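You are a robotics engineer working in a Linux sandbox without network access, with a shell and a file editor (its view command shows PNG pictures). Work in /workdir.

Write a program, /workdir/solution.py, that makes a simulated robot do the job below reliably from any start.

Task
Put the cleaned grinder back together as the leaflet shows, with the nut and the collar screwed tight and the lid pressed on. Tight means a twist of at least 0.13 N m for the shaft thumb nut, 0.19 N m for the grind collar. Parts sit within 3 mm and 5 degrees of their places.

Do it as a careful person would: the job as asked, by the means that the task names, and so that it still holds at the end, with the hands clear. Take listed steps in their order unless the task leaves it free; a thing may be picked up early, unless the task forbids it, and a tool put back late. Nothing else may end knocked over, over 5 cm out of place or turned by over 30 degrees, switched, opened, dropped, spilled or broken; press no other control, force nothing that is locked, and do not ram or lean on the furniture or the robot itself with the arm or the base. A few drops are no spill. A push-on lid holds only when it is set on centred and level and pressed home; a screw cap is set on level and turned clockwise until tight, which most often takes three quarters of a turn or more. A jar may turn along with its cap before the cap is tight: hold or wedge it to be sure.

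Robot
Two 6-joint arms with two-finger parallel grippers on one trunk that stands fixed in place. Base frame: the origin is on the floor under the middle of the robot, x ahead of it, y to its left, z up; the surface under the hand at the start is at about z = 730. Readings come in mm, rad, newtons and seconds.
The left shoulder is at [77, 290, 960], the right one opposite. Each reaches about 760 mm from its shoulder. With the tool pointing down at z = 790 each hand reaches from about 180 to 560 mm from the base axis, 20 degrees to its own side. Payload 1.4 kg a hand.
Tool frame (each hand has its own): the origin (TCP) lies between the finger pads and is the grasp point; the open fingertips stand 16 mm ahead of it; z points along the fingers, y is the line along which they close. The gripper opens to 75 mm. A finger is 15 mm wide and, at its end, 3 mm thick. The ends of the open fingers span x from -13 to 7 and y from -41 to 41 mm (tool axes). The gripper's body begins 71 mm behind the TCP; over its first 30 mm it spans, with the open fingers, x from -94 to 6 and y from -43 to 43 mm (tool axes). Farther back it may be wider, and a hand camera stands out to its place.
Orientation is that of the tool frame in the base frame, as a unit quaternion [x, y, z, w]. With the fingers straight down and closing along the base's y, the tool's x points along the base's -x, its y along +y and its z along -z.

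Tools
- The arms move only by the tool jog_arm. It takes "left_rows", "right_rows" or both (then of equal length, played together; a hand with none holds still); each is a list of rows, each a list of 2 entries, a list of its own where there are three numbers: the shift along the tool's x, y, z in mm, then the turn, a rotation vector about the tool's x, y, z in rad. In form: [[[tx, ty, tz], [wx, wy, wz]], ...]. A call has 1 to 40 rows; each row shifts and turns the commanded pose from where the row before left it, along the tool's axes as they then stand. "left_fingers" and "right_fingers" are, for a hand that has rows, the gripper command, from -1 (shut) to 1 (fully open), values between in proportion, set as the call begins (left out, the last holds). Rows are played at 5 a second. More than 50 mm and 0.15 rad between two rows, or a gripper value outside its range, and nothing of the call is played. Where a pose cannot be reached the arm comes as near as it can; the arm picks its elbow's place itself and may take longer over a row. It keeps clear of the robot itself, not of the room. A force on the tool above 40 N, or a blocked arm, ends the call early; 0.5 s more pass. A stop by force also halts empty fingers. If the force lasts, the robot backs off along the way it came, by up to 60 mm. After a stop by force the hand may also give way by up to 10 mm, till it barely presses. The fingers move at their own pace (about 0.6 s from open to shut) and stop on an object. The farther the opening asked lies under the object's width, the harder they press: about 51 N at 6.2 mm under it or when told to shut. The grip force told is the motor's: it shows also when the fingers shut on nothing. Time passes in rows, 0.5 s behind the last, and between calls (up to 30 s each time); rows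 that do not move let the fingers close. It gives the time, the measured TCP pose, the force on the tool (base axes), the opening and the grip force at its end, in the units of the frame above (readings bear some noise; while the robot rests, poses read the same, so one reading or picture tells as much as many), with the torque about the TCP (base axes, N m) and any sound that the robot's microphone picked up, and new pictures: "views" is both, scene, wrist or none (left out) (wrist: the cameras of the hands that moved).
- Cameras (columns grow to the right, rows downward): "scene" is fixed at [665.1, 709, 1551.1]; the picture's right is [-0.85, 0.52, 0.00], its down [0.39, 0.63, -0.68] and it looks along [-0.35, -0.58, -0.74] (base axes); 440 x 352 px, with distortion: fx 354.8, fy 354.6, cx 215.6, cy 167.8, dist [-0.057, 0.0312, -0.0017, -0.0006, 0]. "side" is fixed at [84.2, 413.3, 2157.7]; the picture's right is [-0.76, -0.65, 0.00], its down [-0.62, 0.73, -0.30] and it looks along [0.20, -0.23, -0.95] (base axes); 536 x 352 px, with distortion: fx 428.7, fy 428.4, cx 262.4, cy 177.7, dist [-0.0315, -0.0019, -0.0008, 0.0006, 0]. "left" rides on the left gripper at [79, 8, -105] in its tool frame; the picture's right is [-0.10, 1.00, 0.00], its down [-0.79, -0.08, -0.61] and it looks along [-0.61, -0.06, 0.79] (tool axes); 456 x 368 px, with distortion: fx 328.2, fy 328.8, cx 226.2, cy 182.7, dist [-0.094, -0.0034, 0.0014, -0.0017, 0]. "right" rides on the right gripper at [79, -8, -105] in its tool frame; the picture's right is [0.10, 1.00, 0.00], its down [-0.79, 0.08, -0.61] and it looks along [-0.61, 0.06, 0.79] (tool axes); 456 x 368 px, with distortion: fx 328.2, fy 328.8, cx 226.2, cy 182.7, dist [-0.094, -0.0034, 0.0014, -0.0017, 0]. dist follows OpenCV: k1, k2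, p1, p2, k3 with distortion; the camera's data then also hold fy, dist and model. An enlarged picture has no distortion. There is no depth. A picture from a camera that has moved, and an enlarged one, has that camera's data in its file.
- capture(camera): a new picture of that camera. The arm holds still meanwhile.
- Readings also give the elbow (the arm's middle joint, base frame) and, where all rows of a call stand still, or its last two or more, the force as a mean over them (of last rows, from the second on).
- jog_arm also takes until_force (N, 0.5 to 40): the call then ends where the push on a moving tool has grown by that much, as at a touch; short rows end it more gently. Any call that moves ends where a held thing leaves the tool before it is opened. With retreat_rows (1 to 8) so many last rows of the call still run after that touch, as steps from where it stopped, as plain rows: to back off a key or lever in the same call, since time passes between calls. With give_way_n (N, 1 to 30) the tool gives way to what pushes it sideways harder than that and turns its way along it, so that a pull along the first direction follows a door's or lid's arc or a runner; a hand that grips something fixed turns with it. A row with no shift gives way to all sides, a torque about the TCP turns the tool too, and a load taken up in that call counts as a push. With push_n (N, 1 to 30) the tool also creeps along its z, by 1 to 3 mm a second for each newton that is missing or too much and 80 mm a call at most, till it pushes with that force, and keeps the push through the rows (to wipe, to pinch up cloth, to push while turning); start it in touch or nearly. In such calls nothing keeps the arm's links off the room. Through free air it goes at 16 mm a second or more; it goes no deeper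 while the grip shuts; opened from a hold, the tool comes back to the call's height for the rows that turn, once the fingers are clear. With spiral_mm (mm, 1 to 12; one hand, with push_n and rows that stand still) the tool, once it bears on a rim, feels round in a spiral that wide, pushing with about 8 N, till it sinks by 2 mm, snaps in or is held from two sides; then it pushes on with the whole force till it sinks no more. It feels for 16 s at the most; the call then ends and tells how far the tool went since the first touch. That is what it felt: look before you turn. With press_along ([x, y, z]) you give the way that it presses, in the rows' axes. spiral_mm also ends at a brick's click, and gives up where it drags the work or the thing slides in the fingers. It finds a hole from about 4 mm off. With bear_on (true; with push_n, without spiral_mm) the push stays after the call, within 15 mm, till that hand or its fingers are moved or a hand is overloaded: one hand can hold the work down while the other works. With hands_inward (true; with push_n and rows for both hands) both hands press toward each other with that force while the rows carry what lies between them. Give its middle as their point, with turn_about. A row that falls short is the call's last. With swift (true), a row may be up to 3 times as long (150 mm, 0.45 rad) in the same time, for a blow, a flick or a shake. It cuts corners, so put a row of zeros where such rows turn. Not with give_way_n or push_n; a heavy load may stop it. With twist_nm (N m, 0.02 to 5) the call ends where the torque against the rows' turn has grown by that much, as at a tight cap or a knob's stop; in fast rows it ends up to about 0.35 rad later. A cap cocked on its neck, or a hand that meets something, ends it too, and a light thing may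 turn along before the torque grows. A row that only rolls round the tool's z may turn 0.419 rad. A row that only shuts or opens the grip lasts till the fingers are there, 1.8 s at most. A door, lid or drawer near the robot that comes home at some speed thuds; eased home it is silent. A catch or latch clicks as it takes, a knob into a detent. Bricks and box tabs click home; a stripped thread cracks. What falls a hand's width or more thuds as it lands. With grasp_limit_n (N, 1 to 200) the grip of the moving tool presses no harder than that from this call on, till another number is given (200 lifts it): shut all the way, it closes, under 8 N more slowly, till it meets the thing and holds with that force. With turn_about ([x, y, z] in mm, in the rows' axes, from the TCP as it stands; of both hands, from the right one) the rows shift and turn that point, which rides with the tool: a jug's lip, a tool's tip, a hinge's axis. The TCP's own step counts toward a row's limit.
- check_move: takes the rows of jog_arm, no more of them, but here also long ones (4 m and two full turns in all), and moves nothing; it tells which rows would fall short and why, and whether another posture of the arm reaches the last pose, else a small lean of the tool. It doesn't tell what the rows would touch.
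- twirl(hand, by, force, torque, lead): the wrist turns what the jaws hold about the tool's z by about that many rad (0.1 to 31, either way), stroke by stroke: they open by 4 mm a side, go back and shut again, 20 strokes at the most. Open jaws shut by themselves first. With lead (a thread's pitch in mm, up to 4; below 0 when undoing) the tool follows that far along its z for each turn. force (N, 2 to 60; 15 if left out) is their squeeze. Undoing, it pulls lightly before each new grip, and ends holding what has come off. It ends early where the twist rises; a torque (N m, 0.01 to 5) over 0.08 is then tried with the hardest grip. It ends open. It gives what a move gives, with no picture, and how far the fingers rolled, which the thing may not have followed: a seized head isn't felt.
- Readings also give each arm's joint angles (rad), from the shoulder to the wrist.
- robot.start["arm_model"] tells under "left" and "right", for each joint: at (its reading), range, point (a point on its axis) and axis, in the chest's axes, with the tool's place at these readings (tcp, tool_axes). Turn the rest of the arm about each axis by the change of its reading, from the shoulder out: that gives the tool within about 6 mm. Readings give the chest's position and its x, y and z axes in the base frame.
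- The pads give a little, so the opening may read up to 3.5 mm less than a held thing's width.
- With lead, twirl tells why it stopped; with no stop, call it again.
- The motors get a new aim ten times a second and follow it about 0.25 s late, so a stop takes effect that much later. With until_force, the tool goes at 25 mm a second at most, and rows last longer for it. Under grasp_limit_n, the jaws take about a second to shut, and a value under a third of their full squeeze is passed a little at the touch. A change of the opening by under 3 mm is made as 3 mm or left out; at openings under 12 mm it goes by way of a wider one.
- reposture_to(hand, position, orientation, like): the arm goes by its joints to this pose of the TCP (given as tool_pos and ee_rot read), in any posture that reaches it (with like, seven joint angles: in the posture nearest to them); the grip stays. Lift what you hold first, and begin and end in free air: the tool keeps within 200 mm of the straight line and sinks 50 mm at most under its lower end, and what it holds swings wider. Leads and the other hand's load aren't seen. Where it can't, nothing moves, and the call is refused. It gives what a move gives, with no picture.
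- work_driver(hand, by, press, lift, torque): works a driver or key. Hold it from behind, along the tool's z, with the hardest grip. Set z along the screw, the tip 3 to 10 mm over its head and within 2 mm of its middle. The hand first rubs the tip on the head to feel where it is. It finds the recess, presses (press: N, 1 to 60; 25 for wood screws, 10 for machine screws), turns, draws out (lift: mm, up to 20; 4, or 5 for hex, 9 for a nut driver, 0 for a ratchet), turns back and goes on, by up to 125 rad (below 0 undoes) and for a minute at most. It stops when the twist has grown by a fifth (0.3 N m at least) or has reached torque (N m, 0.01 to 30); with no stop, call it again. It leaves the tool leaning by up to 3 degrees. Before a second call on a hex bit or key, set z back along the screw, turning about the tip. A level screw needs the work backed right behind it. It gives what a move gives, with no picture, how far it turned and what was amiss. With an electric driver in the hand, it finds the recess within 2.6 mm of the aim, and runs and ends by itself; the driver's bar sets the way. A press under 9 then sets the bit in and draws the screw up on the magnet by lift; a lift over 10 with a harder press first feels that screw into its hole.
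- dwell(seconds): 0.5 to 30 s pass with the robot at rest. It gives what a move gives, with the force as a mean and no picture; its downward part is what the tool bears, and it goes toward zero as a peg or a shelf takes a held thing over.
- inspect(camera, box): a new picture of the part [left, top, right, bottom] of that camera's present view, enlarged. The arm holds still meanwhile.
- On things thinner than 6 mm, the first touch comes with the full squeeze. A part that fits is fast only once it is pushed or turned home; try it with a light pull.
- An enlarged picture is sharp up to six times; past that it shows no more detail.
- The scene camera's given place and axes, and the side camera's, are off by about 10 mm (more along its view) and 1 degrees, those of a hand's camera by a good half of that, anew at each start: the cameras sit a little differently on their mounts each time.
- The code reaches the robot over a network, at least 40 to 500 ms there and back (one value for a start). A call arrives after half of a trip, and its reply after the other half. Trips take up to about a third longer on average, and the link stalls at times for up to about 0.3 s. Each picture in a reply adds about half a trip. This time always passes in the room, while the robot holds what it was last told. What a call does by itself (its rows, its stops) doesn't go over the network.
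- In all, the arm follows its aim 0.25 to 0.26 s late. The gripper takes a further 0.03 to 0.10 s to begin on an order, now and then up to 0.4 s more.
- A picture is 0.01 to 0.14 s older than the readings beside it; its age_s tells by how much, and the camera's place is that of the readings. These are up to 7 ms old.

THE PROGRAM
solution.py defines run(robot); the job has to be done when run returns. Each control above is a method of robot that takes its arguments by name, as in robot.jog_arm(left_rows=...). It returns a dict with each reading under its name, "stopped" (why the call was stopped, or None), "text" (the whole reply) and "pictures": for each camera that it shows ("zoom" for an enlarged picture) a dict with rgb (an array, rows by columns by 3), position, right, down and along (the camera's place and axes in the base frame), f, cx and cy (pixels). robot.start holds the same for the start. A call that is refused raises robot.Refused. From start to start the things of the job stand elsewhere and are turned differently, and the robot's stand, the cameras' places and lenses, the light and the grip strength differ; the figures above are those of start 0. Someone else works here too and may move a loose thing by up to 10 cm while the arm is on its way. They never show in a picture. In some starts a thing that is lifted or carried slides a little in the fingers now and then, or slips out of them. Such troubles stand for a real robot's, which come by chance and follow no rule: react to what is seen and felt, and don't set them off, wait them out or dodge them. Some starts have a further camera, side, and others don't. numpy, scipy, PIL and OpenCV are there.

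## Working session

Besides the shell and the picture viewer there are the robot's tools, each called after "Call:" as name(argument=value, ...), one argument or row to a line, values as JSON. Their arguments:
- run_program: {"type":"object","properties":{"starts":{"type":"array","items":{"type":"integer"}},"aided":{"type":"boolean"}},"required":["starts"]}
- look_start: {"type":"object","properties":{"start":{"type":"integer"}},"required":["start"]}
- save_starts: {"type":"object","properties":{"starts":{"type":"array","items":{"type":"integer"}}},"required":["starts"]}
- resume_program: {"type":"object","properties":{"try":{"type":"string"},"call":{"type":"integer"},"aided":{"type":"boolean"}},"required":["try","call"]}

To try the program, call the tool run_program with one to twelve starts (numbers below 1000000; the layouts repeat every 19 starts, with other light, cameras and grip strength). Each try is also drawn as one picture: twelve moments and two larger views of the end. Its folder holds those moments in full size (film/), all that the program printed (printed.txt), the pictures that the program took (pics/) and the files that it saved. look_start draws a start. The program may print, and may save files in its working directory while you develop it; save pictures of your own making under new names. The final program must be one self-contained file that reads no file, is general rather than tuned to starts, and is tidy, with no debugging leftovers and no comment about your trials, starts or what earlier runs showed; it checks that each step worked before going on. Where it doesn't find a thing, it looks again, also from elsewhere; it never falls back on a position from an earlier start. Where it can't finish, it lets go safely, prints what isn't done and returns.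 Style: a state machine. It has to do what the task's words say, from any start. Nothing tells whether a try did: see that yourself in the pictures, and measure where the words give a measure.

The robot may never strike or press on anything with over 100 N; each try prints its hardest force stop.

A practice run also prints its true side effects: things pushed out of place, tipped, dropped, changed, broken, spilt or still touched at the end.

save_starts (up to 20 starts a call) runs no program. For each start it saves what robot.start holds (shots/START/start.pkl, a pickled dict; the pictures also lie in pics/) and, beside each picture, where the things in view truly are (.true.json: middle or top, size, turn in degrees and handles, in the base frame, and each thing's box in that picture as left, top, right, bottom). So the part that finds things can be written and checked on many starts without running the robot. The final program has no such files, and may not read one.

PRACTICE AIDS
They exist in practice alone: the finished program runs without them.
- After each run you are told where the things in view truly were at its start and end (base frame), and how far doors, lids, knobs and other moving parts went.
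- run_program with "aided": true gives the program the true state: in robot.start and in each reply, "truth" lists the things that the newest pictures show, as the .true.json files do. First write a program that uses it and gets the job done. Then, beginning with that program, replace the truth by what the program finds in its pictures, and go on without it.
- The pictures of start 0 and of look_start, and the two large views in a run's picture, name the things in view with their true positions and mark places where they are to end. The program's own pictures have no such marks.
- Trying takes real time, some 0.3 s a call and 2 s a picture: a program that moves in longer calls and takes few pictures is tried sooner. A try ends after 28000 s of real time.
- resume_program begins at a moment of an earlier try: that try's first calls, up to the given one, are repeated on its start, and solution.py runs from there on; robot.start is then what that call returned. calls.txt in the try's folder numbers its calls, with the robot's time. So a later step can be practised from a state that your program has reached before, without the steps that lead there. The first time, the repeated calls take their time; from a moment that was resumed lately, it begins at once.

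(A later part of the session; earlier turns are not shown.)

View /workdir/tmp/a.png

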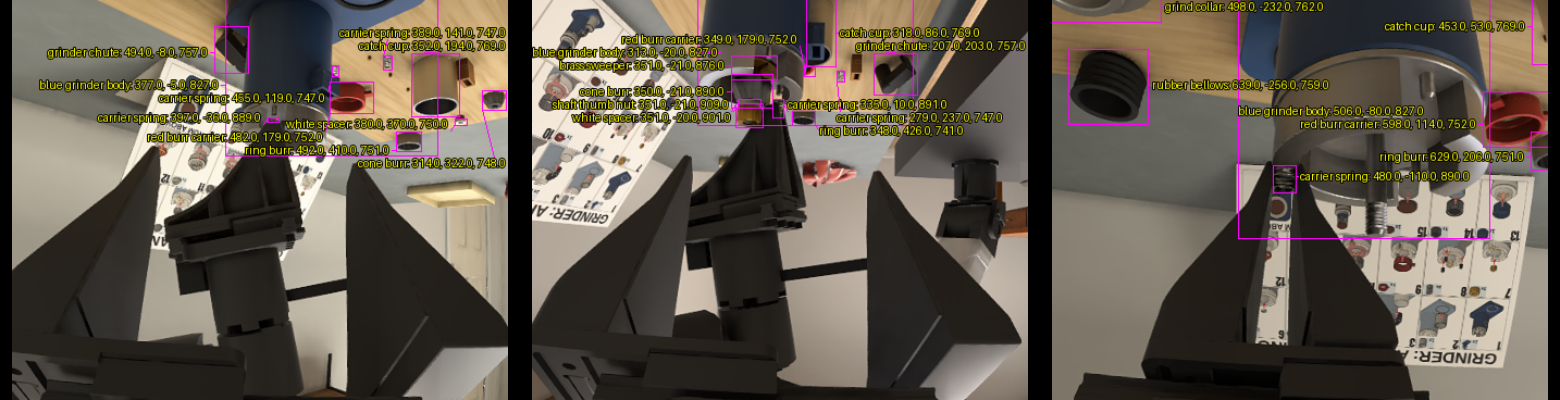

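```bash
cd /workdir; wc -l src/*.py dev/*.py; cat src/a_geom.py src/b_shape.py src/c_models.py
```

```text
   172 src/a_geom.py
   180 src/b_shape.py
   167 src/c_models.py
   216 src/d_vision.py
   127 src/e_belief.py
   267 src/f_arm.py
    85 src/g_room.py
   166 src/h_bench.py
   272 src/i_skills.py
   156 src/j_fasten.py
    46 dev/base0.py
   105 dev/dbg.py
    55 dev/e_asm.py
    37 dev/e_body.py
    18 dev/e_common.py
    15 dev/e_creep.py
    21 dev/e_fric.py
    36 dev/e_glide.py
    25 dev/e_nut.py
    40 dev/e_self.py
     7 dev/ed.py
    19 dev/kin0.py
     4 dev/load.py
    41 dev/m_body.py
    19 dev/m_body2.py
    18 dev/m_body3.py
     9 dev/m_body4.py
    15 dev/m_cal.py
    34 dev/m_cal2.py
    18 dev/m_cal3.py
    41 dev/m_cal4.py
    19 dev/m_chute.py
    44 dev/m_fing.py
    15 dev/m_fing2.py
    42 dev/m_fing3.py
    12 dev/m_fing4.py
    12 dev/m_k.py
    46 dev/m_parts.py
    23 dev/m_self.py
    39 dev/m_self2.py
    47 dev/m_tri.py
   104 dev/meas.py
    17 dev/mont.py
    25 dev/plotlay.py
    10 dev/sheet.py
    10 dev/showlog.py
    16 dev/t.py
     9 dev/truth.py
     4 dev/wrap0.py
    44 dev/x0.py
  2969 total
"""Put the cleaned coffee grinder back together as its leaflet shows.

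Lengths are in mm and angles in rad.  Poses are 4 x 4 matrices in the base frame.
"""
import functools
import itertools
import math
from dataclasses import dataclass

import cv2
import numpy as np
from scipy import linalg, ndimage
from scipy.spatial import ConvexHull
from scipy.spatial.distance import cdist
from scipy.spatial.transform import Rotation

UP = np.array([0.0, 0.0, 1.0])
DEG = math.pi / 180
RANDOM = np.random.default_rng(1)


# ---------------------------------------------------------------- geometry

def rotation(vector):
    return cv2.Rodrigues(np.array(vector, float))[0]


def rotvec(matrix):
    return Rotation.from_matrix(matrix[:3, :3]).as_rotvec()


def pose(turn=None, place=(0, 0, 0)):
    result = np.eye(4)
    if turn is not None:
        result[:3, :3] = turn
    result[:3, 3] = place
    return result


def shift(x=0.0, y=0.0, z=0.0):
    return pose(None, (x, y, z))


def spin(x=0.0, y=0.0, z=0.0):
    return pose(rotation((x, y, z)))


def twist(six):
    """The pose of a shift (first three numbers) and a rotation vector (last three)."""
    return pose(rotation(six[3:6]), six[:3])


def inverse(frame):
    return pose(frame[:3, :3].T, -frame[:3, :3].T @ frame[:3, 3])


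def apply(frame, points):
    return np.asarray(points, float) @ frame[:3, :3].T + frame[:3, 3]


def norm(vector):
    return float(np.linalg.norm(vector))


def unit(vector):
    vector = np.asarray(vector, float)
    return vector / np.maximum(np.linalg.norm(vector, axis=-1, keepdims=True), 1e-12)


def wrap(angle, period=2 * math.pi):
    return (angle + period / 2) % period - period / 2


def angle_between(a, b):
    return math.atan2(norm(np.cross(a, b)), float(np.dot(a, b)))


def swing(a, b):
    """The least rotation that takes direction a to direction b."""
    axis = np.cross(a, b)
    if norm(axis) < 1e-9:
        axis = np.cross(a, np.roll(a, 1) + (0.1, 0.2, 0.3))
    return rotation(unit(axis) * angle_between(a, b))


def heading(vector):
    return math.atan2(vector[1], vector[0])


def between(a, b, share):
    return pose(a[:3, :3] @ rotation(share * rotvec(a[:3, :3].T @ b[:3, :3])),
                a[:3, 3] + share * (b[:3, 3] - a[:3, 3]))


def gap_between(a, b):
    """Distance and angle from one pose to another."""
    return norm(a[:3, 3] - b[:3, 3]), norm(rotvec(a[:3, :3].T @ b[:3, :3]))


def hand_down(place, yaw=0.0, pitch=0.0):
    """Tool pose with the fingers down, the camera looking toward yaw, the tips leaning that way by pitch."""
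    return shift(*place) @ spin(z=yaw) @ spin(y=math.pi - pitch)


# ---------------------------------------------------------------- arm kinematics

class Chain:
    """Forward and inverse kinematics of one arm, from the model that the robot tells."""

    JOINTS = [0, 1, 3, 4, 5, 6]
    REST = np.array([0, 0, math.pi / 2, 0, math.pi / 2, 0])

    def __init__(self, model, chest):
        points = np.array(model["point"], float)[self.JOINTS] + chest
        axes = unit(np.array(model["axis"], float)[self.JOINTS])
        tool = pose(np.array(model["tool_axes"]).T, np.array(model["tcp"]) + chest)
        self.points, self.axes, self.tool = points, axes, tool
        points, axes, tool = self.links(2 * self.REST - np.array(model["at"])[self.JOINTS])
        self.points, self.axes = points, np.round(axes)
        self.points[:, 1] = points[0, 1]
        self.tool = pose(np.round(tool[:3, :3]), (tool[0, 3], points[0, 1], tool[2, 3]))
        self.limits = np.array(model["range"])[self.JOINTS]
        self.base = self.points[0]
        wrist = np.array([points[4, 0], self.base[1], points[5, 2]])
        self.wrist = apply(inverse(self.tool), wrist)
        self.upper = norm(self.points[2] - self.points[1])
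        fore = self.points[3] - self.points[2]
        self.fore, self.crook = norm(fore), math.atan2(fore[2], fore[0])
        self.stub = wrist[0] - self.points[3, 0]

    def links(self, q):
        """Points and axes of the joints, and the tool's pose."""
        frame = np.eye(4)
        points, axes = np.zeros((6, 3)), np.zeros((6, 3))
        for i in range(6):
            points[i], axes[i] = apply(frame, self.points[i]), frame[:3, :3] @ self.axes[i]
            turn = rotation(self.axes[i] * (q[i] - self.REST[i]))
            frame = frame @ pose(turn, self.points[i] - turn @ self.points[i])
        return points, axes, frame @ self.tool

    def forward(self, q):
        return self.links(q)[2]

    def solve(self, tool):
        """Joint angles, elbow up, for a tool pose; None out of reach.  Limits are not checked."""
        wrist = apply(tool, self.wrist)
        azimuth = heading(wrist - self.base)
        out = np.array([math.cos(azimuth), math.sin(azimuth), 0])
        side = np.array([-out[1], out[0], 0])
        along = tool[:3, 2]
        dip = math.atan2(-along[2], along @ out)
        reach = (wrist - self.base) @ out - (self.points[1, 0] - self.base[0]) - self.stub * math.cos(dip)
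        rise = wrist[2] - self.points[1, 2] + self.stub * math.sin(dip)
        cosine = (reach ** 2 + rise ** 2 - self.upper ** 2 - self.fore ** 2) / (2 * self.upper * self.fore)
        if abs(cosine) > 1:
            return None
        bend = math.acos(cosine)
        shoulder = math.atan2(reach, rise) - math.atan2(self.fore * math.sin(bend),
                                                        self.upper + self.fore * math.cos(bend))
        elbow = bend + self.crook
        knuckle = out * math.sin(dip) + UP * math.cos(dip)
        roll = math.atan2(-tool[:3, 0] @ np.cross(along, knuckle), -tool[:3, 0] @ knuckle)
        return np.array([azimuth * self.axes[0, 2], shoulder, elbow, dip - shoulder - elbow + math.pi / 2,
                         math.pi / 2 + math.asin(np.clip(along @ side, -1, 1)) * self.axes[4, 2],
                         roll * self.axes[5, 0]])

    def slack(self, q):
        """How far the joints stay from their limits and the elbow from being straight."""
        if q is None:
            return -1.0
        return float(min((q - self.limits[:, 0]).min(), (self.limits[:, 1] - q).min(),
                         (q[2] - self.crook - 0.2) / 2))


# ---------------------------------------------------------------- solid models

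def polygon_distance(outline, points):
    """Signed distance of plane points from a polygon, below zero inside."""
    a, b = outline, np.roll(outline, -1, axis=0)
    nearest = np.full(points.shape[:-1], np.inf)
    inside = np.zeros(points.shape[:-1], bool)
    for p, q in zip(a, b):
        along, rel = q - p, points - p
        share = np.clip(rel @ along / max(along @ along, 1e-12), 0, 1)
        nearest = np.minimum(nearest, np.linalg.norm(rel - share[..., None] * along, axis=-1))
        if along[1]:
            inside ^= ((p[1] > points[..., 1]) != (q[1] > points[..., 1])) & \
                      (rel[..., 0] < rel[..., 1] * along[0] / along[1])
    return np.where(inside, -nearest, nearest)


class Section:
    """A polygon's signed distance, as a table."""

    CELL, BORDER = 0.25, 6.0

    def __init__(self, outline):
        self.outline = np.array(outline, float)
        self.low = self.outline.min(axis=0) - self.BORDER
        self.high = self.outline.max(axis=0) + self.BORDER
        self.table = None

    def distance(self, a, b):
        if self.table is None:
            axes = [np.arange(lo, hi + self.CELL, self.CELL) for lo, hi in zip(self.low, self.high)]
            self.table = polygon_distance(self.outline, np.stack(np.meshgrid(*axes, indexing="ij"), -1))
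        near_a, near_b = np.clip(a, self.low[0], self.high[0]), np.clip(b, self.low[1], self.high[1])
        rows = ((near_a - self.low[0]) / self.CELL + 0.5).astype(int)
        columns = ((near_b - self.low[1]) / self.CELL + 0.5).astype(int)
        return self.table[rows, columns] + np.hypot(a - near_a, b - near_b)


class Shape:
    """A rigid thing: solids for hiding and colliding, and edges that show in pictures.

    It looks the same after a turn by `period` about its z; 0 stands for any turn.
    """

    def __init__(self, spacing=1.5, period=0.0):
        self.spacing, self.period = spacing, period
        self.solids, self.flanks = [], []
        self.points, self.tangents = np.zeros((0, 3)), np.zeros((0, 3))
        self.low, self.high = np.full(3, np.inf), np.full(3, -np.inf)

    def solid(self, distance, low, high):
        self.solids.append((distance, np.array(low, float), np.array(high, float)))
        self.low, self.high = np.minimum(self.low, low), np.maximum(self.high, high)

    def edge(self, points, tangents):
        self.points = np.vstack([self.points, points])
        self.tangents = np.vstack([self.tangents, unit(tangents)])

    def count(self, length):
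        return max(2, round(length / self.spacing))

    def line(self, start, end):
        start, end = np.array(start, float), np.array(end, float)
        n = self.count(norm(end - start))
        self.edge(start + (np.arange(n)[:, None] + 0.5) / n * (end - start), np.tile(end - start, (n, 1)))

    def circle(self, radius, z, centre=(0, 0), arc=(0, 2 * math.pi)):
        n = self.count(max(radius, 4) * (arc[1] - arc[0]))
        angles = arc[0] + (np.arange(n) + 0.5) / n * (arc[1] - arc[0])
        c, s = np.cos(angles), np.sin(angles)
        self.edge(np.c_[centre[0] + radius * c, centre[1] + radius * s, np.full(n, z)], np.c_[-s, c, 0 * c])

    def fluted(self, radius, depth, lobes, z, phase=0.0):
        n = self.count(2 * math.pi * radius)
        angles = np.arange(n) / n * 2 * math.pi
        radii = radius + depth * np.cos(lobes * angles + phase)
        points = np.c_[radii * np.cos(angles), radii * np.sin(angles), np.full(n, z)]
        self.edge(points, np.roll(points, -1, axis=0) - np.roll(points, 1, axis=0))

    def lathe(self, profile, rims=(), sides=(), centre=(0, 0), arc=(0, 2 * math.pi)):
        """A turned solid.  Rims are the profile's corners that show, sides the stretches that give an outline."""
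        section = Section([(r if r else -20, z) for r, z in profile])
        middle, half = (arc[0] + arc[1]) / 2, (arc[1] - arc[0]) / 2

        def distance(p):
            x, y = p[..., 0] - centre[0], p[..., 1] - centre[1]
            radius = np.hypot(x, y)
            result = section.distance(radius, p[..., 2])
            if half < 3.14:
                beyond = np.abs(wrap(np.arctan2(y, x) - middle)) - half
                result = np.maximum(result, radius * np.sin(np.clip(beyond, -1.5, 1.5)))
            return result

        (_, foot), (wide, top) = np.min(profile, axis=0), np.max(profile, axis=0)
        self.solid(distance, (centre[0] - wide, centre[1] - wide, foot), (centre[0] + wide, centre[1] + wide, top))
        for i in rims:
            self.circle(*profile[i], centre, arc)
        for i in sides:
            self.flanks.append((np.array(centre, float), profile[i], profile[i + 1], middle, half))

    def prism(self, outline, foot, top, frame=np.eye(4), levels=(), corners=()):
        """An outline drawn up along z; it shows at the given levels and upright at the given corners."""
        section, back = Section(outline), inverse(frame)

        def distance(p):
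            p = apply(back, p)
            flat = section.distance(p[..., 0], p[..., 1])
            rise = np.maximum(foot - p[..., 2], p[..., 2] - top)
            return np.where((flat > 0) & (rise > 0), np.hypot(flat, rise), np.maximum(flat, rise))

        ends = apply(frame, [(x, y, z) for x, y in outline for z in (foot, top)])
        self.solid(distance, ends.min(axis=0), ends.max(axis=0))
        for z in levels:
            for a, b in zip(outline, list(outline[1:]) + [outline[0]]):
                self.line(*apply(frame, [(*a, z), (*b, z)]))
        for i in corners:
            self.line(*apply(frame, [(*outline[i], foot), (*outline[i], top)]))

    def box(self, xs, ys, zs, frame=np.eye(4), shown=True):
        outline = [(xs[0], ys[0]), (xs[1], ys[0]), (xs[1], ys[1]), (xs[0], ys[1])]
        self.prism(outline, *zs, frame, zs if shown else (), range(4) if shown else ())

    def hull(self, corners):
        """The convex solid with these corners."""
        planes = np.unique(ConvexHull(corners).equations.round(6), axis=0)
        self.solid(lambda p: (p @ planes[:, :3].T + planes[:, 3]).max(axis=-1),
                   np.min(corners, axis=0), np.max(corners, axis=0))

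    def path(self, corners):
        for start, end in zip(corners, corners[1:]):
            self.line(start, end)

    def distance(self, points, within=6.0):
        """Signed distance of points from the thing, cut off at `within`."""
        result = np.full(len(points), float(within))
        near = np.nonzero(((points > self.low - within) & (points < self.high + within)).all(axis=1))[0]
        points = points[near]
        for distance, low, high in self.solids if len(near) else ():
            close = ((points > low - within) & (points < high + within)).all(axis=1)
            if close.any():
                result[near[close]] = np.minimum(result[near[close]], distance(points[close]))
        return result

    def edges_from(self, eye):
        """Points and tangents of the edges and of the outline seen from a place."""
        points, tangents = [self.points], [self.tangents]
        for centre, (r0, z0), (r1, z1), middle, half in self.flanks:
            away = eye[:2] - centre
            cosine = (r0 + (r1 - r0) / (z1 - z0) * (eye[2] - z0)) / max(norm(away), 1e-6)
            n = self.count(math.hypot(r1 - r0, z1 - z0))
            for sign in (-1, 1) if abs(cosine) < 0.95 else ():
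                angle = heading(away) + sign * math.acos(cosine)
                if abs(wrap(angle - middle)) <= half:
                    out = np.array([math.cos(angle), math.sin(angle)])
                    start, end = np.append(centre + r0 * out, z0), np.append(centre + r1 * out, z1)
                    points.append(start + (np.arange(n)[:, None] + 0.5) / n * (end - start))
                    tangents.append(np.tile(unit(end - start), (n, 1)))
        return np.vstack(points), np.vstack(tangents)

    def hides(self, points, eye, margin=-0.3):
        """Which points the thing hides from a place; all in its own frame."""
        rays = eye - points
        lengths = np.linalg.norm(rays, axis=1)
        rays = rays / lengths[:, None]
        with np.errstate(divide="ignore", invalid="ignore"):
            a, b = (self.low - max(margin, 0) - points) / rays, (self.high + max(margin, 0) - points) / rays
        enter = np.maximum(np.nanmax(np.minimum(a, b), axis=1), 0.3)
        leave = np.minimum(np.nanmin(np.maximum(a, b), axis=1), lengths)
        hidden = np.zeros(len(points), bool)
        live = np.nonzero(enter < leave)[0]
        travelled = enter[live]
        while len(live):
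            room = self.distance(points[live] + travelled[:, None] * rays[live], 8.0) - margin
            hidden[live[room < 0]] = True
            travelled = travelled + np.maximum(room, 0.7)
            going = (room >= 0) & (travelled < leave[live])
            live, travelled = live[going], travelled[going]
        return hidden


# ---------------------------------------------------------------- the hand, the grinder and its parts

TABLE, BOARD = 730.0, 740.0
TURN = 2 * math.pi

# Sections of a finger: z, front x, back x, and from half the opening out: pad, front edge, back edge.
FINGER = np.array([(16.0, 6.95, -3.3, -0.57, 2.8, 2.8), (-10.55, 7.0, -27.85, 0.89, 7.65, 6.6),
                   (-34.0, 7.2, -49.5, 2.18, 17.15, 14.1), (-52.4, 7.45, -70.0, 3.2, 24.6, 21.0),
                   (-70.2, 7.9, -85.0, 4.2, 24.0, 21.0)])
HAND_BALLS = np.array([(x, y, -86, 19) for x in (-80, -55, -30, -6) for y in (-44, -22, 0, 22, 44)] +
                      [(-44, 0, -115, 35), (-44, 0, -150, 35), (-85, 0, -118, 28),
                       (82, 0, -110, 28), (50, 0, -132, 16), (15, 0, -148, 16)], float)
# The hand as the robot's own check for collisions sees it.
COARSE_HAND = np.array([(x, side * y, z, r) for side in (1, -1) for x, y, z, r in (
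    (-9, 39, 9, 19), (5, 56, -40, 12), (-20, 63, -70, 14), (-74, 52, -58, 19), (-35, 55, -31, 13),
    (-35, 5, -140, 37), (32, 5, -140, 17), (71, 13, -107, 17), (90, 16, -112, 13))], float)
PAD = np.array([2.0, 0.0, 13.0])


@functools.lru_cache(64)
def hand_shape(gap):
    """The gripper, with the edges that its own camera sees."""
    shape = Shape()
    for side in (1, -1):
        levels = [[(x, side * (gap / 2 + y), z) for x, y in ((front, pad), (front, thick), (back, thin), (back, pad))]
                  for z, front, back, pad, thick, thin in FINGER]
        for lower, upper in zip(levels, levels[1:]):
            shape.hull(lower + upper)
        shape.path([level[1] for level in levels])
        shape.path([level[3] for level in levels[:3]])
        shape.edge(np.linspace(levels[0][0], levels[0][1], 8)[1:-1], [(0, 1, 0)] * 6)
    shape.box((-96, 11), (-62, 62), (-101, -66), shown=False)
    shape.lathe([(0, -200), (30, -200), (30, -101), (0, -101)], centre=(-44, 0))
    return shape


@functools.lru_cache(64)
def hand_balls(gap):
    """The gripper as balls (x, y, z, radius) for testing room; they grow with the distance from the tips."""
    balls = []
    for z in (16, 13, 10, 6, 2, -3, -9, -16, -24, -33, -43, -54, -66):
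        front, back, pad, thick, thin = (np.interp(-z, -FINGER[:, 0], FINGER[:, k]) for k in range(1, 6))
        for share in np.linspace(0, 1, 2 + int((front - back) / (3.5 + 0.15 * (16 - z)))):
            for y in (pad, thick + share * (thin - thick)):
                balls += [(front + share * (back - front), side * (gap / 2 + y), z, 0.035 * (16 - z)) for side in (1, -1)]
    return np.vstack([balls, HAND_BALLS])


def turned(profile, sides=(), rims=None, period=0.0):
    shape = Shape(1.0, period)
    shape.lathe(profile, [i for i, (r, _) in enumerate(profile) if r] if rims is None else rims, sides)
    return shape


def rounded(x, half_x, half_y, radius):
    """Outline of a rectangle with round corners whose middle is at (x, 0)."""
    return [(x + sx * (half_x - radius) + radius * math.cos(angle), sy * (half_y - radius) + radius * math.sin(angle))
            for k, (sx, sy) in enumerate(((1, 1), (-1, 1), (-1, -1), (1, -1)))
            for angle in np.linspace(k, k + 1, 5) * TURN / 4]


SLOTS = [TURN / 6, TURN / 2, -TURN / 6]


def body_shape():
    """Origin under the shaft, x toward the cup."""
    shape = Shape(1.5, TURN)
    floor, top, inner, outer = 129.8, 150.0, 29.7, 39.7
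    shape.lathe([(0, floor), (4, floor), (4, 172.6), (3, 174.3), (0, 174.3)], (1, 2, 3), (1,))
    wall = [(inner, floor), (inner, top), (outer, top), (outer, floor)]
    for slot in SLOTS:
        arc = (slot + 17 * DEG, slot + 103 * DEG)
        shape.lathe(wall, (0, 1, 2), (2,), arc=arc)
        for angle in arc:
            shape.path(apply(spin(z=angle), [(r, 0, z) for r, z in wall + wall[:1]]))
        shape.lathe([(0, floor), (2.23, floor), (2.23, 138.2), (1.26, 139.2), (0, 139.2)], (1, 3), (1,),
                    centre=(35 * math.cos(slot), 35 * math.sin(slot)))
    shape.lathe([(0, 23.6), (42.4, 23.6), (42.4, 126.1), (41.3, 127.5), (41.3, floor), (0, floor)], (1, 2, 3, 4), (1,))
    shape.box((39, 54.5), (-12, 12), (98.1, 115.9))
    shape.path([(x, y, 115.9) for x, y in ((45.5, -8.8), (51.9, -8.8), (51.9, 8.8), (45.5, 8.8), (45.5, -8.8))])
    shape.lathe([(27.9, 23.6), (27.9, 25.6), (32.1, 25.6), (32.1, 23.6)], range(4), centre=(89.9, 0))
    shape.prism(rounded(38.7, 90, 55, 21.3), 9, 23.6, levels=(9, 23.6))
    shape.box((-40, 117), (-44, 44), (0, 9), shown=False)
    return shape


def chute_shape():
    """Origin in the spout's mouth, x away from the tower."""
    shape = turned([(8, 0), (11, 0), (11, 37.7), (9.2, 39.9), (0, 39.9), (0, 25), (8, 25)], (1,), (0, 1, 2), TURN)
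    shape.circle(9.2, 39.9, arc=(-2.3, 2.3))
    shape.prism([(-6.3, -10.6), (-39.6, -10.6), (-39.6, 10.6), (-6.3, 10.6)], 26, 39.7, corners=range(4))
    for z in (26, 39.7):
        shape.path([(-6.3, -10.6, z), (-39.6, -10.6, z), (-39.6, 10.6, z), (-6.3, 10.6, z)])
    shape.box((-38.5, -33.5), (-8, 8), (13, 26))
    return shape


def sweeper_shape():
    shape = turned([(4.65, 0), (19.8, 0), (19.8, 2.45), (8.85, 2.45), (8.85, 12), (4.65, 12)], (3,), period=TURN / 3)
    for k in range(3):
        shape.box((8.85, 19.55), (-0.92, 0.92), (2.45, 5.2), spin(z=k * TURN / 3))
    return shape


def cone_shape():
    shape = turned([(4.55, 0), (14.3, 0), (9.7, 17.2), (4.55, 17.2)], (), (0, 3), TURN / 9)
    shape.fluted(14.9, 0.63, 9, 0.3, 3.13)
    shape.fluted(10.1, 0.43, 9, 17.2)
    return shape


def carrier_shape():
    shape = turned([(21.3, 0), (29, 0), (29, 24), (26.1, 24), (25, 22.7), (25, 6.9), (21.3, 6.9)], (1,),
                   period=TURN / 3)
    for k in range(3):
        shape.box((28.5, 39.3), (-5.4, 5.4), (9.2, 12.8), spin(z=k * TURN / 3))
    return shape


def guard_shape():
    shape = turned([(17.6, 0), (21.5, 0), (21.5, 6), (17.6, 6)], period=TURN / 2)
    shape.lathe([(0, 0), (10.8, 0), (10.8, 6), (6.2, 6), (6.2, 28), (4.5, 30), (0, 30)], range(1, 6), (3,))
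    for k in range(2):
        shape.box((10.8, 17.6), (-1.7, 1.7), (0, 6), spin(z=k * TURN / 2))
    return shape


def board_shape():
    """Origin in the middle of its top, y along its length."""
    shape = Shape(6.0)
    shape.prism(rounded(0, 160, 420, 12), TABLE - BOARD, 0, levels=(0,))
    return shape


def trunk_shape():
    """The robot's stand, in the base frame."""
    shape = Shape()
    shape.box((-200, 156), (-425, 425), (700, 850), shown=False)
    shape.box((-200, 30), (-60, 60), (700, 1600), shown=False)
    for y in (-300, 300):
        shape.lathe([(0, 850), (51, 850), (51, 1015), (0, 1015)], centre=(60, y))
    return shape


SHAPES = {
    "trunk": trunk_shape(),
    "board": board_shape(),
    "body": body_shape(),
    "cup": turned([(0, 0), (26.5, 0), (26.5, 58), (24.3, 58), (24.3, 3.4), (0, 3.4)], (1,)),
    "chute": chute_shape(),
    "sweeper": sweeper_shape(),
    "cone": cone_shape(),
    "spacer": turned([(4.55, 0.2), (8.3, 0.2), (8.3, 3.8), (4.55, 3.8)], (1,)),
    "nut": turned([(4.25, 0), (9, 0), (8.85, 11.85), (4.25, 11.85)], (1,)),
    "spring": turned([(3.05, 0), (4.5, 0), (4.5, 14), (3.05, 14)], (1,)),
    "carrier": carrier_shape(),
    "ring": turned([(17, 0), (23.5, 0), (23.5, 22), (20.3, 22)], (1,), (1, 2, 3)),
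    "collar": turned([(40.5, 0), (43.5, 0), (43.5, 25.5), (27.7, 26.3), (27.7, 45), (22.2, 45), (22.2, 28),
                      (18.4, 28), (18.4, 24.6), (40.5, 24.6)], (1, 3)),
    "guard": guard_shape(),
    "hopper": turned([(18.7, 0), (22, 0), (22, 7), (28.5, 7), (28.5, 36), (25.8, 36), (25.8, 22), (18.7, 11.7)],
                     (3,), (0, 1, 3, 4, 5, 7)),
    "bellows": turned([(22.5, 0), (25, 0), (25, 6), (27.8, 6), (28, 38), (22.5, 38)], (3,), (0, 1, 3, 4, 5)),
    "lid": turned([(0, 0), (22, 0), (22, 7), (28.5, 7), (28.5, 16), (26.5, 18), (0, 18)], (3,), (1, 3, 4, 5)),
}
```

```bash
cd /workdir; cat src/d_vision.py src/e_belief.py
```

```text
# ---------------------------------------------------------------- pictures and model fitting

def sample(image, uv):
    """Bilinear samples of an image at points whose last axis is (column, row)."""
    flat = np.ascontiguousarray(uv, np.float32).reshape(-1, 2)
    padded = np.vstack([flat, np.zeros((-len(flat) % 256 + 256, 2), np.float32)]).reshape(-1, 256, 2)
    values = cv2.remap(image, padded, None, cv2.INTER_LINEAR, borderMode=cv2.BORDER_REPLICATE)
    return values.reshape(-1, *image.shape[2:])[:len(flat)].reshape(*uv.shape[:-1], *image.shape[2:])


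def camera_frame(picture):
    axes = np.array([picture["right"], picture["down"], picture["along"]]).T
    return pose(Rotation.from_matrix(axes).as_matrix(), picture["position"])


class View:
    """An undistorted picture with its camera's pose: x to the right, y down, z along the view."""

    BINS = 8

    def __init__(self, picture, frame=None):
        self.rgb, self.f = picture["rgb"], picture["f"]
        self.middle = np.array([picture["cx"], picture["cy"]])
        if picture.get("dist") is not None:
            lens, plain = (np.array([(self.f, 0, self.middle[0]), (0, fy, self.middle[1]), (0, 0, 1)])
                           for fy in (picture.get("fy", self.f), self.f))
            self.rgb = cv2.undistort(self.rgb, lens, np.array(picture["dist"], float), None, plain)
        self.told = camera_frame(picture)
        self.frame = self.told if frame is None else frame
        self.size = np.array(self.rgb.shape[1::-1])
        self.tone = cv2.GaussianBlur(np.log(self.rgb.astype(np.float32) + 30) * 100, (0, 0), 0.7)
        self.covers = []
        self.responses = {}

    @property
    def eye(self):
        return self.frame[:3, 3]

    def project(self, points):
        local = apply(inverse(self.frame), points)
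        return self.middle + self.f * local[..., :2] / np.maximum(local[..., 2:], 1e-3)

    def ray(self, uv):
        flat = (np.asarray(uv, float) - self.middle) / self.f
        return unit(np.concatenate([flat, np.ones_like(flat[..., :1])], -1) @ self.frame[:3, :3].T)

    def ground(self, uv, z):
        ray = self.ray(uv)
        return self.eye + ray * ((z - self.eye[2]) / ray[..., 2:])

    def holds(self, uv, border=2):
        return ((uv >= border) & (uv <= self.size - 1 - border)).all(axis=-1)

    def scale(self, point):
        """Pixels to the millimetre at a point."""
        return self.f / max((point - self.eye) @ self.frame[:3, 2], 1.0)

    def covered(self, points, covers=()):
        """Which points lie behind the things given as (shape, pose, margin)."""
        hidden = np.zeros(len(points), bool)
        for shape, frame, margin in [*self.covers, *covers]:
            back = inverse(frame)
            hidden[~hidden] = shape.hides(apply(back, points[~hidden]), apply(back, self.eye), margin)
        return hidden

    def normals(self, points, tangents):
        uv = self.project(points)
        along = self.project(points + 0.05 * tangents) - uv
        return uv, unit(along)[:, ::-1] * (1, -1), np.linalg.norm(along, axis=1) / 0.05

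    def edges(self, shape, frame, covers=(), border=2):
        """The shape's edges that show, in its own frame."""
        eye = apply(inverse(frame), self.eye)
        points, tangents = shape.edges_from(eye)
        placed = apply(frame, points)
        uv, _, stretch = self.normals(placed, tangents @ frame[:3, :3].T)
        keep = self.holds(uv, border) & (stretch > 0.3 * self.scale(frame[:3, 3]))
        keep[keep] = ~shape.hides(points[keep], eye)
        keep[keep] = ~self.covered(placed[keep], covers)
        return points[keep], tangents[keep]

    def response(self, shrink):
        """For each direction, how much edge there is at or next to each pixel of the shrunk picture."""
        if shrink not in self.responses:
            tone = cv2.GaussianBlur(self.tone, (0, 0), 0.3 + 0.25 * shrink)
            dx, dy = (cv2.Sobel(tone, cv2.CV_32F, *order, scale=1 / 8) for order in ((1, 0), (0, 1)))
            xx, yy, xy = (dx * dx).mean(axis=2), (dy * dy).mean(axis=2), (dx * dy).mean(axis=2)
            strength = np.sqrt(xx + yy)
            angle = 0.5 * np.arctan2(2 * xy, xx - yy)
            grid = np.stack(np.meshgrid(*map(np.arange, self.size)), -1)
            across = np.stack([np.cos(angle), np.sin(angle)], -1)
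            crest = (strength >= sample(strength, grid + across)) & (strength >= sample(strength, grid - across))
            strength = crest * strength ** 2 / (strength ** 2 + 2.5 ** 2)
            maps = []
            for k in range(self.BINS):
                layer = strength * np.maximum(np.cos(2 * angle - 2 * math.pi * k / self.BINS), 0) ** 3
                layer = cv2.dilate(layer.astype(np.float32), np.ones((shrink | 1, shrink | 1)))[::shrink, ::shrink]
                layer = np.maximum(layer, 0.7 * cv2.dilate(layer, np.ones((3, 3))))
                maps.append(layer - 0.6 * cv2.blur(layer, (13, 13)))
            self.responses[shrink] = np.array(maps)
        return self.responses[shrink]

    def slide(self, points, tangents, reach, shrink=2):
        """Score of edges for each shift in the picture of up to `reach` pixels, and the shifts."""
        maps = self.response(shrink)
        r = max(1, round(reach / shrink))
        uv, normal, _ = self.normals(points, tangents)
        bins = np.round(np.arctan2(normal[:, 1], normal[:, 0]) / math.pi * self.BINS).astype(int) % self.BINS
        total = np.zeros((2 * r + 1, 2 * r + 1), np.float32)
        for (u, v), k in zip(np.round(uv / shrink).astype(int).tolist(), bins.tolist()):
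            left, top = max(u - r, 0), max(v - r, 0)
            patch = maps[k, top:max(v + r + 1, 0), left:max(u + r + 1, 0)]
            total[top - v + r:top - v + r + patch.shape[0], left - u + r:left - u + r + patch.shape[1]] += patch
        return total / max(len(uv), 12), np.arange(-r, r + 1) * shrink

    def crests(self, uv, normal, reach):
        """Offsets along the normals at which the colour changes most, and how clear each is."""
        steps = np.arange(-reach - 1.5, reach + 2)
        tangent = normal[:, ::-1] * (1, -1)
        grid = (uv[:, None, None] + steps[:, None, None] * normal[:, None, None]
                + np.array([-1.5, 0, 1.5])[:, None] * tangent[:, None, None])
        profile = sample(self.tone, grid).mean(axis=2)
        slope = np.sqrt((np.diff(profile, axis=1) ** 2).mean(axis=2))
        before, here, after = slope[:, :-2], slope[:, 1:-1], slope[:, 2:]
        crest = (here > before) & (here >= after)
        offsets = steps[1:-2] + 0.5 + 0.5 * (before - after) / np.minimum(before - 2 * here + after, -1e-6) * crest
        return offsets, crest * here ** 2 / (here ** 2 + 3.0 ** 2)


def match(view, points, tangents, width):
    """For each edge point: its normal in the picture, the offset to the likeliest crest, and its weight."""
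    uv, normal, _ = view.normals(points, tangents)
    offsets, clear = view.crests(uv, normal, math.ceil(2.5 * width))
    weights = clear * np.exp(-0.5 * (offsets / width) ** 2)
    best = weights.argmax(axis=1)
    rows = np.arange(len(uv))
    return normal, offsets[rows, best], weights[rows, best] * view.holds(uv)


class Fit:
    """A shape's pose as fitted to a picture; `info` is what the picture alone tells about it."""

    def __init__(self, frame, score, count, info):
        self.frame, self.score, self.count, self.info = frame, score, count, info


def refine(view, shape, frame, spread, prior=None, covers=(), widths=(4, 2.5, 1.6, 1.1)):
    """Fit a shape's pose to the edges in a picture.

    The pose is drawn toward `prior`, with the given spreads of its six freedoms (or their information matrix).
    """
    prior = frame if prior is None else prior
    spread = np.asarray(spread, float)
    stiffness = np.diag(spread ** -2.0) if spread.ndim == 1 else spread
    info = np.zeros((6, 6))
    for stage, width in enumerate(widths):
        if stage in (0, len(widths) - 2):
            points, tangents = view.edges(shape, frame, covers)
            if len(points) < 8:
                return Fit(frame, 0.0, len(points), info)
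        for _ in range(3):
            placed = apply(frame, points)
            normal, offset, weight = match(view, placed, tangents @ frame[:3, :3].T, width)
            local = apply(inverse(view.frame), placed)
            pull = np.c_[normal, -(normal * local[:, :2]).sum(axis=1) / local[:, 2]] * (view.f / local[:, 2:])
            pull = pull @ view.frame[:3, :3].T @ frame[:3, :3]
            jacobian = np.c_[pull, np.cross(points, pull)]
            weight = weight * min(1, 60 / len(points)) / max(0.6 * width, 0.8) ** 2
            info = jacobian.T @ (jacobian * weight[:, None])
            off = inverse(prior) @ frame
            step = np.linalg.solve(info + stiffness,
                                   jacobian.T @ (weight * offset) - stiffness @ np.r_[off[:3, 3], rotvec(off)])
            frame = frame @ twist(step)
    score = match(view, apply(frame, points), tangents @ frame[:3, :3].T, widths[-1])[2].mean()
    return Fit(frame, float(score), len(points), info)


def search(view, shape, guesses, reach, covers=(), keep=3, level=False):
    """The likeliest poses among guesses that may each be off by `reach` mm across the view.

    With `level` they are moved in their own height, else at their distance from the camera.
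    """
    found = []
    for frame in guesses:
        points, tangents = view.edges(shape, frame, covers, border=-1000)
        if len(points) < 8:
            continue
        every = max(1, len(points) // 160)
        points, tangents = apply(frame, points[::every]), tangents[::every] @ frame[:3, :3].T
        middle = points.mean(axis=0)
        scale = view.scale(middle)
        total, shifts = view.slide(points, tangents, reach * scale, int(np.clip(round(0.7 * scale), 1, 3)))
        rows, columns = np.nonzero(total == cv2.dilate(total, np.ones((7, 7))))
        for i in np.argsort(-total[rows, columns])[:keep]:
            uv = view.project(middle) + (shifts[columns[i]], shifts[rows[i]])
            ray = view.ray(uv)
            if level:
                place = view.ground(uv, middle[2])
            else:
                place = view.eye + ray * view.f / scale / (ray @ view.frame[:3, 2])
            found.append((float(total[rows[i], columns[i]]), shift(*(place - middle)) @ frame))
    return [frame for _, frame in sorted(found, key=lambda item: -item[0])[:keep]]


def variants(shape, cov, centre):
    """Small turns about a point that cover the doubt about a shape's rotation."""
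    step = np.clip(4 / norm((shape.high - shape.low)[:2]), 0.06, 0.14)
    span = min(2.2 * math.sqrt(cov[5, 5]), shape.period / 2)
    turns = [np.outer(np.arange(-(span // step), span // step + 1) * step, UP)]
    values, axes = np.linalg.eigh(cov[3:5, 3:5])
    for value, axis in zip(values, axes.T):
        count = 2.2 * math.sqrt(max(value, 0)) // 0.18
        turns.append(np.outer(np.arange(-count, count + 1) * 0.18, np.r_[axis, 0]))
    return [shift(*centre) @ spin(*(a + b)) @ spin(*yaw) @ shift(*-centre) for yaw, a, b in itertools.product(*turns)]


# ---------------------------------------------------------------- what is known, and how well

def adjoint(frame):
    """Takes a small shift and turn in a frame's own axes to those of the frame that it is given in."""
    turn, place = frame[:3, :3], frame[:3, 3]
    result = np.zeros((6, 6))
    result[:3, :3] = result[3:, 3:] = turn
    result[:3, 3:] = np.cross(place, turn.T).T
    return result


def untwist(frame):
    return np.r_[frame[:3, 3], rotvec(frame)]


def variance(spread, pivot=None):
    """Covariance from spreads; those of a pose may be given for turns about a pivot."""
    cov = np.diag(np.square(np.asarray(spread, float)))
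    return cov if pivot is None else adjoint(shift(*pivot)) @ cov @ adjoint(shift(*pivot)).T


class Belief:
    """One Kalman filter over the errors of both arms and cameras and the poses of all things."""

    def __init__(self):
        self.mean, self.cov = np.zeros(0), np.zeros((0, 0))

    def add(self, mean, spread):
        span = slice(len(self.mean), len(self.mean) + len(mean))
        self.mean, self.cov = np.r_[self.mean, mean], linalg.block_diag(self.cov, variance(spread))
        return span

    def rewrite(self, span, jacobian, noise):
        """The errors in a span become this mix of the present ones, with some fresh noise."""
        cross = jacobian @ self.cov
        own = cross @ jacobian.T + noise
        self.cov[span], self.cov[:, span] = cross, cross.T
        self.cov[span, span] = own

    def fade(self, span, kept, spread):
        """A drifting error keeps only a share of itself."""
        self.mean[span] *= kept
        self.rewrite(span, kept * np.eye(len(self.mean))[span], (1 - kept ** 2) * variance(spread))

    def constrain(self, jacobian, miss, spread):
        """Learn that a mix of the errors should grow by `miss`."""
        cross = jacobian @ self.cov
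        gain = np.linalg.solve(cross @ jacobian.T + variance(spread), cross).T
        self.mean = self.mean + gain @ miss
        self.cov = self.cov - gain @ cross

    def doubt(self, thing, origin, ray=np.zeros(3)):
        """Covariance of one pose as seen from another."""
        jacobian = thing.jacobian_from(origin, ray)
        return jacobian @ self.cov @ jacobian.T

    def observe(self, thing, camera, ray, seen, info, noise):
        """Take in a pose, seen along a ray, that was fitted under this filter's own prediction plus `noise`."""
        start = self.mean.copy()
        for _ in range(3):
            jacobian = thing.jacobian_from(camera, ray)
            cross = jacobian @ self.cov
            total = cross @ jacobian.T + noise
            miss = untwist(inverse(thing.apparent(ray)) @ camera.frame @ seen) + jacobian @ (self.mean - start)
            self.mean = start + cross.T @ np.linalg.solve(total, miss)
        cov = self.cov - cross.T @ np.linalg.solve(np.eye(6) + info @ total, info) @ cross
        self.cov = (cov + cov.T) / 2


class Thing:
    """Something with an uncertain pose, in the room or fixed to a holder.

    Its model may be a little too large or too small, so that it seems farther or nearer than it is.
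    """

    def __init__(self, belief, kind, local, spread, holder=None):
        self.belief, self.kind, self.anchor, self.holder = belief, kind, local, holder
        self.span = belief.add(np.zeros(6), spread)
        self.size = belief.add([0], [0.002 + 0.3 / norm(self.shape.high - self.shape.low) if kind in SHAPES else 0.001])

    @property
    def shape(self):
        return SHAPES[self.kind]

    @property
    def local(self):
        return self.anchor @ twist(self.belief.mean[self.span])

    @property
    def frame(self):
        return self.holder.frame @ self.local if self.holder else self.local

    @property
    def middle(self):
        return apply(self.frame, (self.shape.low + self.shape.high) / 2)

    def apparent(self, ray):
        """The pose that it seems to have to a camera whose ray to it, in its own axes, is this one."""
        return self.frame @ shift(*(ray * self.belief.mean[self.size]))

    def jacobian(self):
        """How the pose, in its own axes, depends on the filter's errors."""
        result = np.eye(len(self.belief.mean))[self.span]
        return result + adjoint(inverse(self.local)) @ self.holder.jacobian() if self.holder else result

    def jacobian_from(self, origin, ray=np.zeros(3)):
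        result = self.jacobian()
        result[:3, self.size] = ray[:, None]
        return result - adjoint(inverse(self.frame) @ origin.frame) @ origin.jacobian() if origin else result

    def put(self, frame, spread, holder=None):
        """Forget the old pose for this one."""
        self.holder, self.anchor = holder, inverse(holder.frame) @ frame if holder else frame
        self.belief.mean[self.span] = 0
        self.belief.rewrite(self.span, np.zeros((6, len(self.belief.mean))), variance(spread))

    def hand_over(self, holder, spread, pivot=None):
        """From now on it is fixed to another holder; it may have shifted by `spread` meanwhile."""
        frame, jacobian = self.frame, self.jacobian_from(holder)
        self.holder, self.anchor = holder, inverse(holder.frame) @ frame if holder else frame
        self.belief.mean[self.span] = 0
        self.belief.rewrite(self.span, jacobian, variance(spread, pivot))

    def loosen(self, spread, pivot=None):
        self.hand_over(self.holder, spread, pivot)
```

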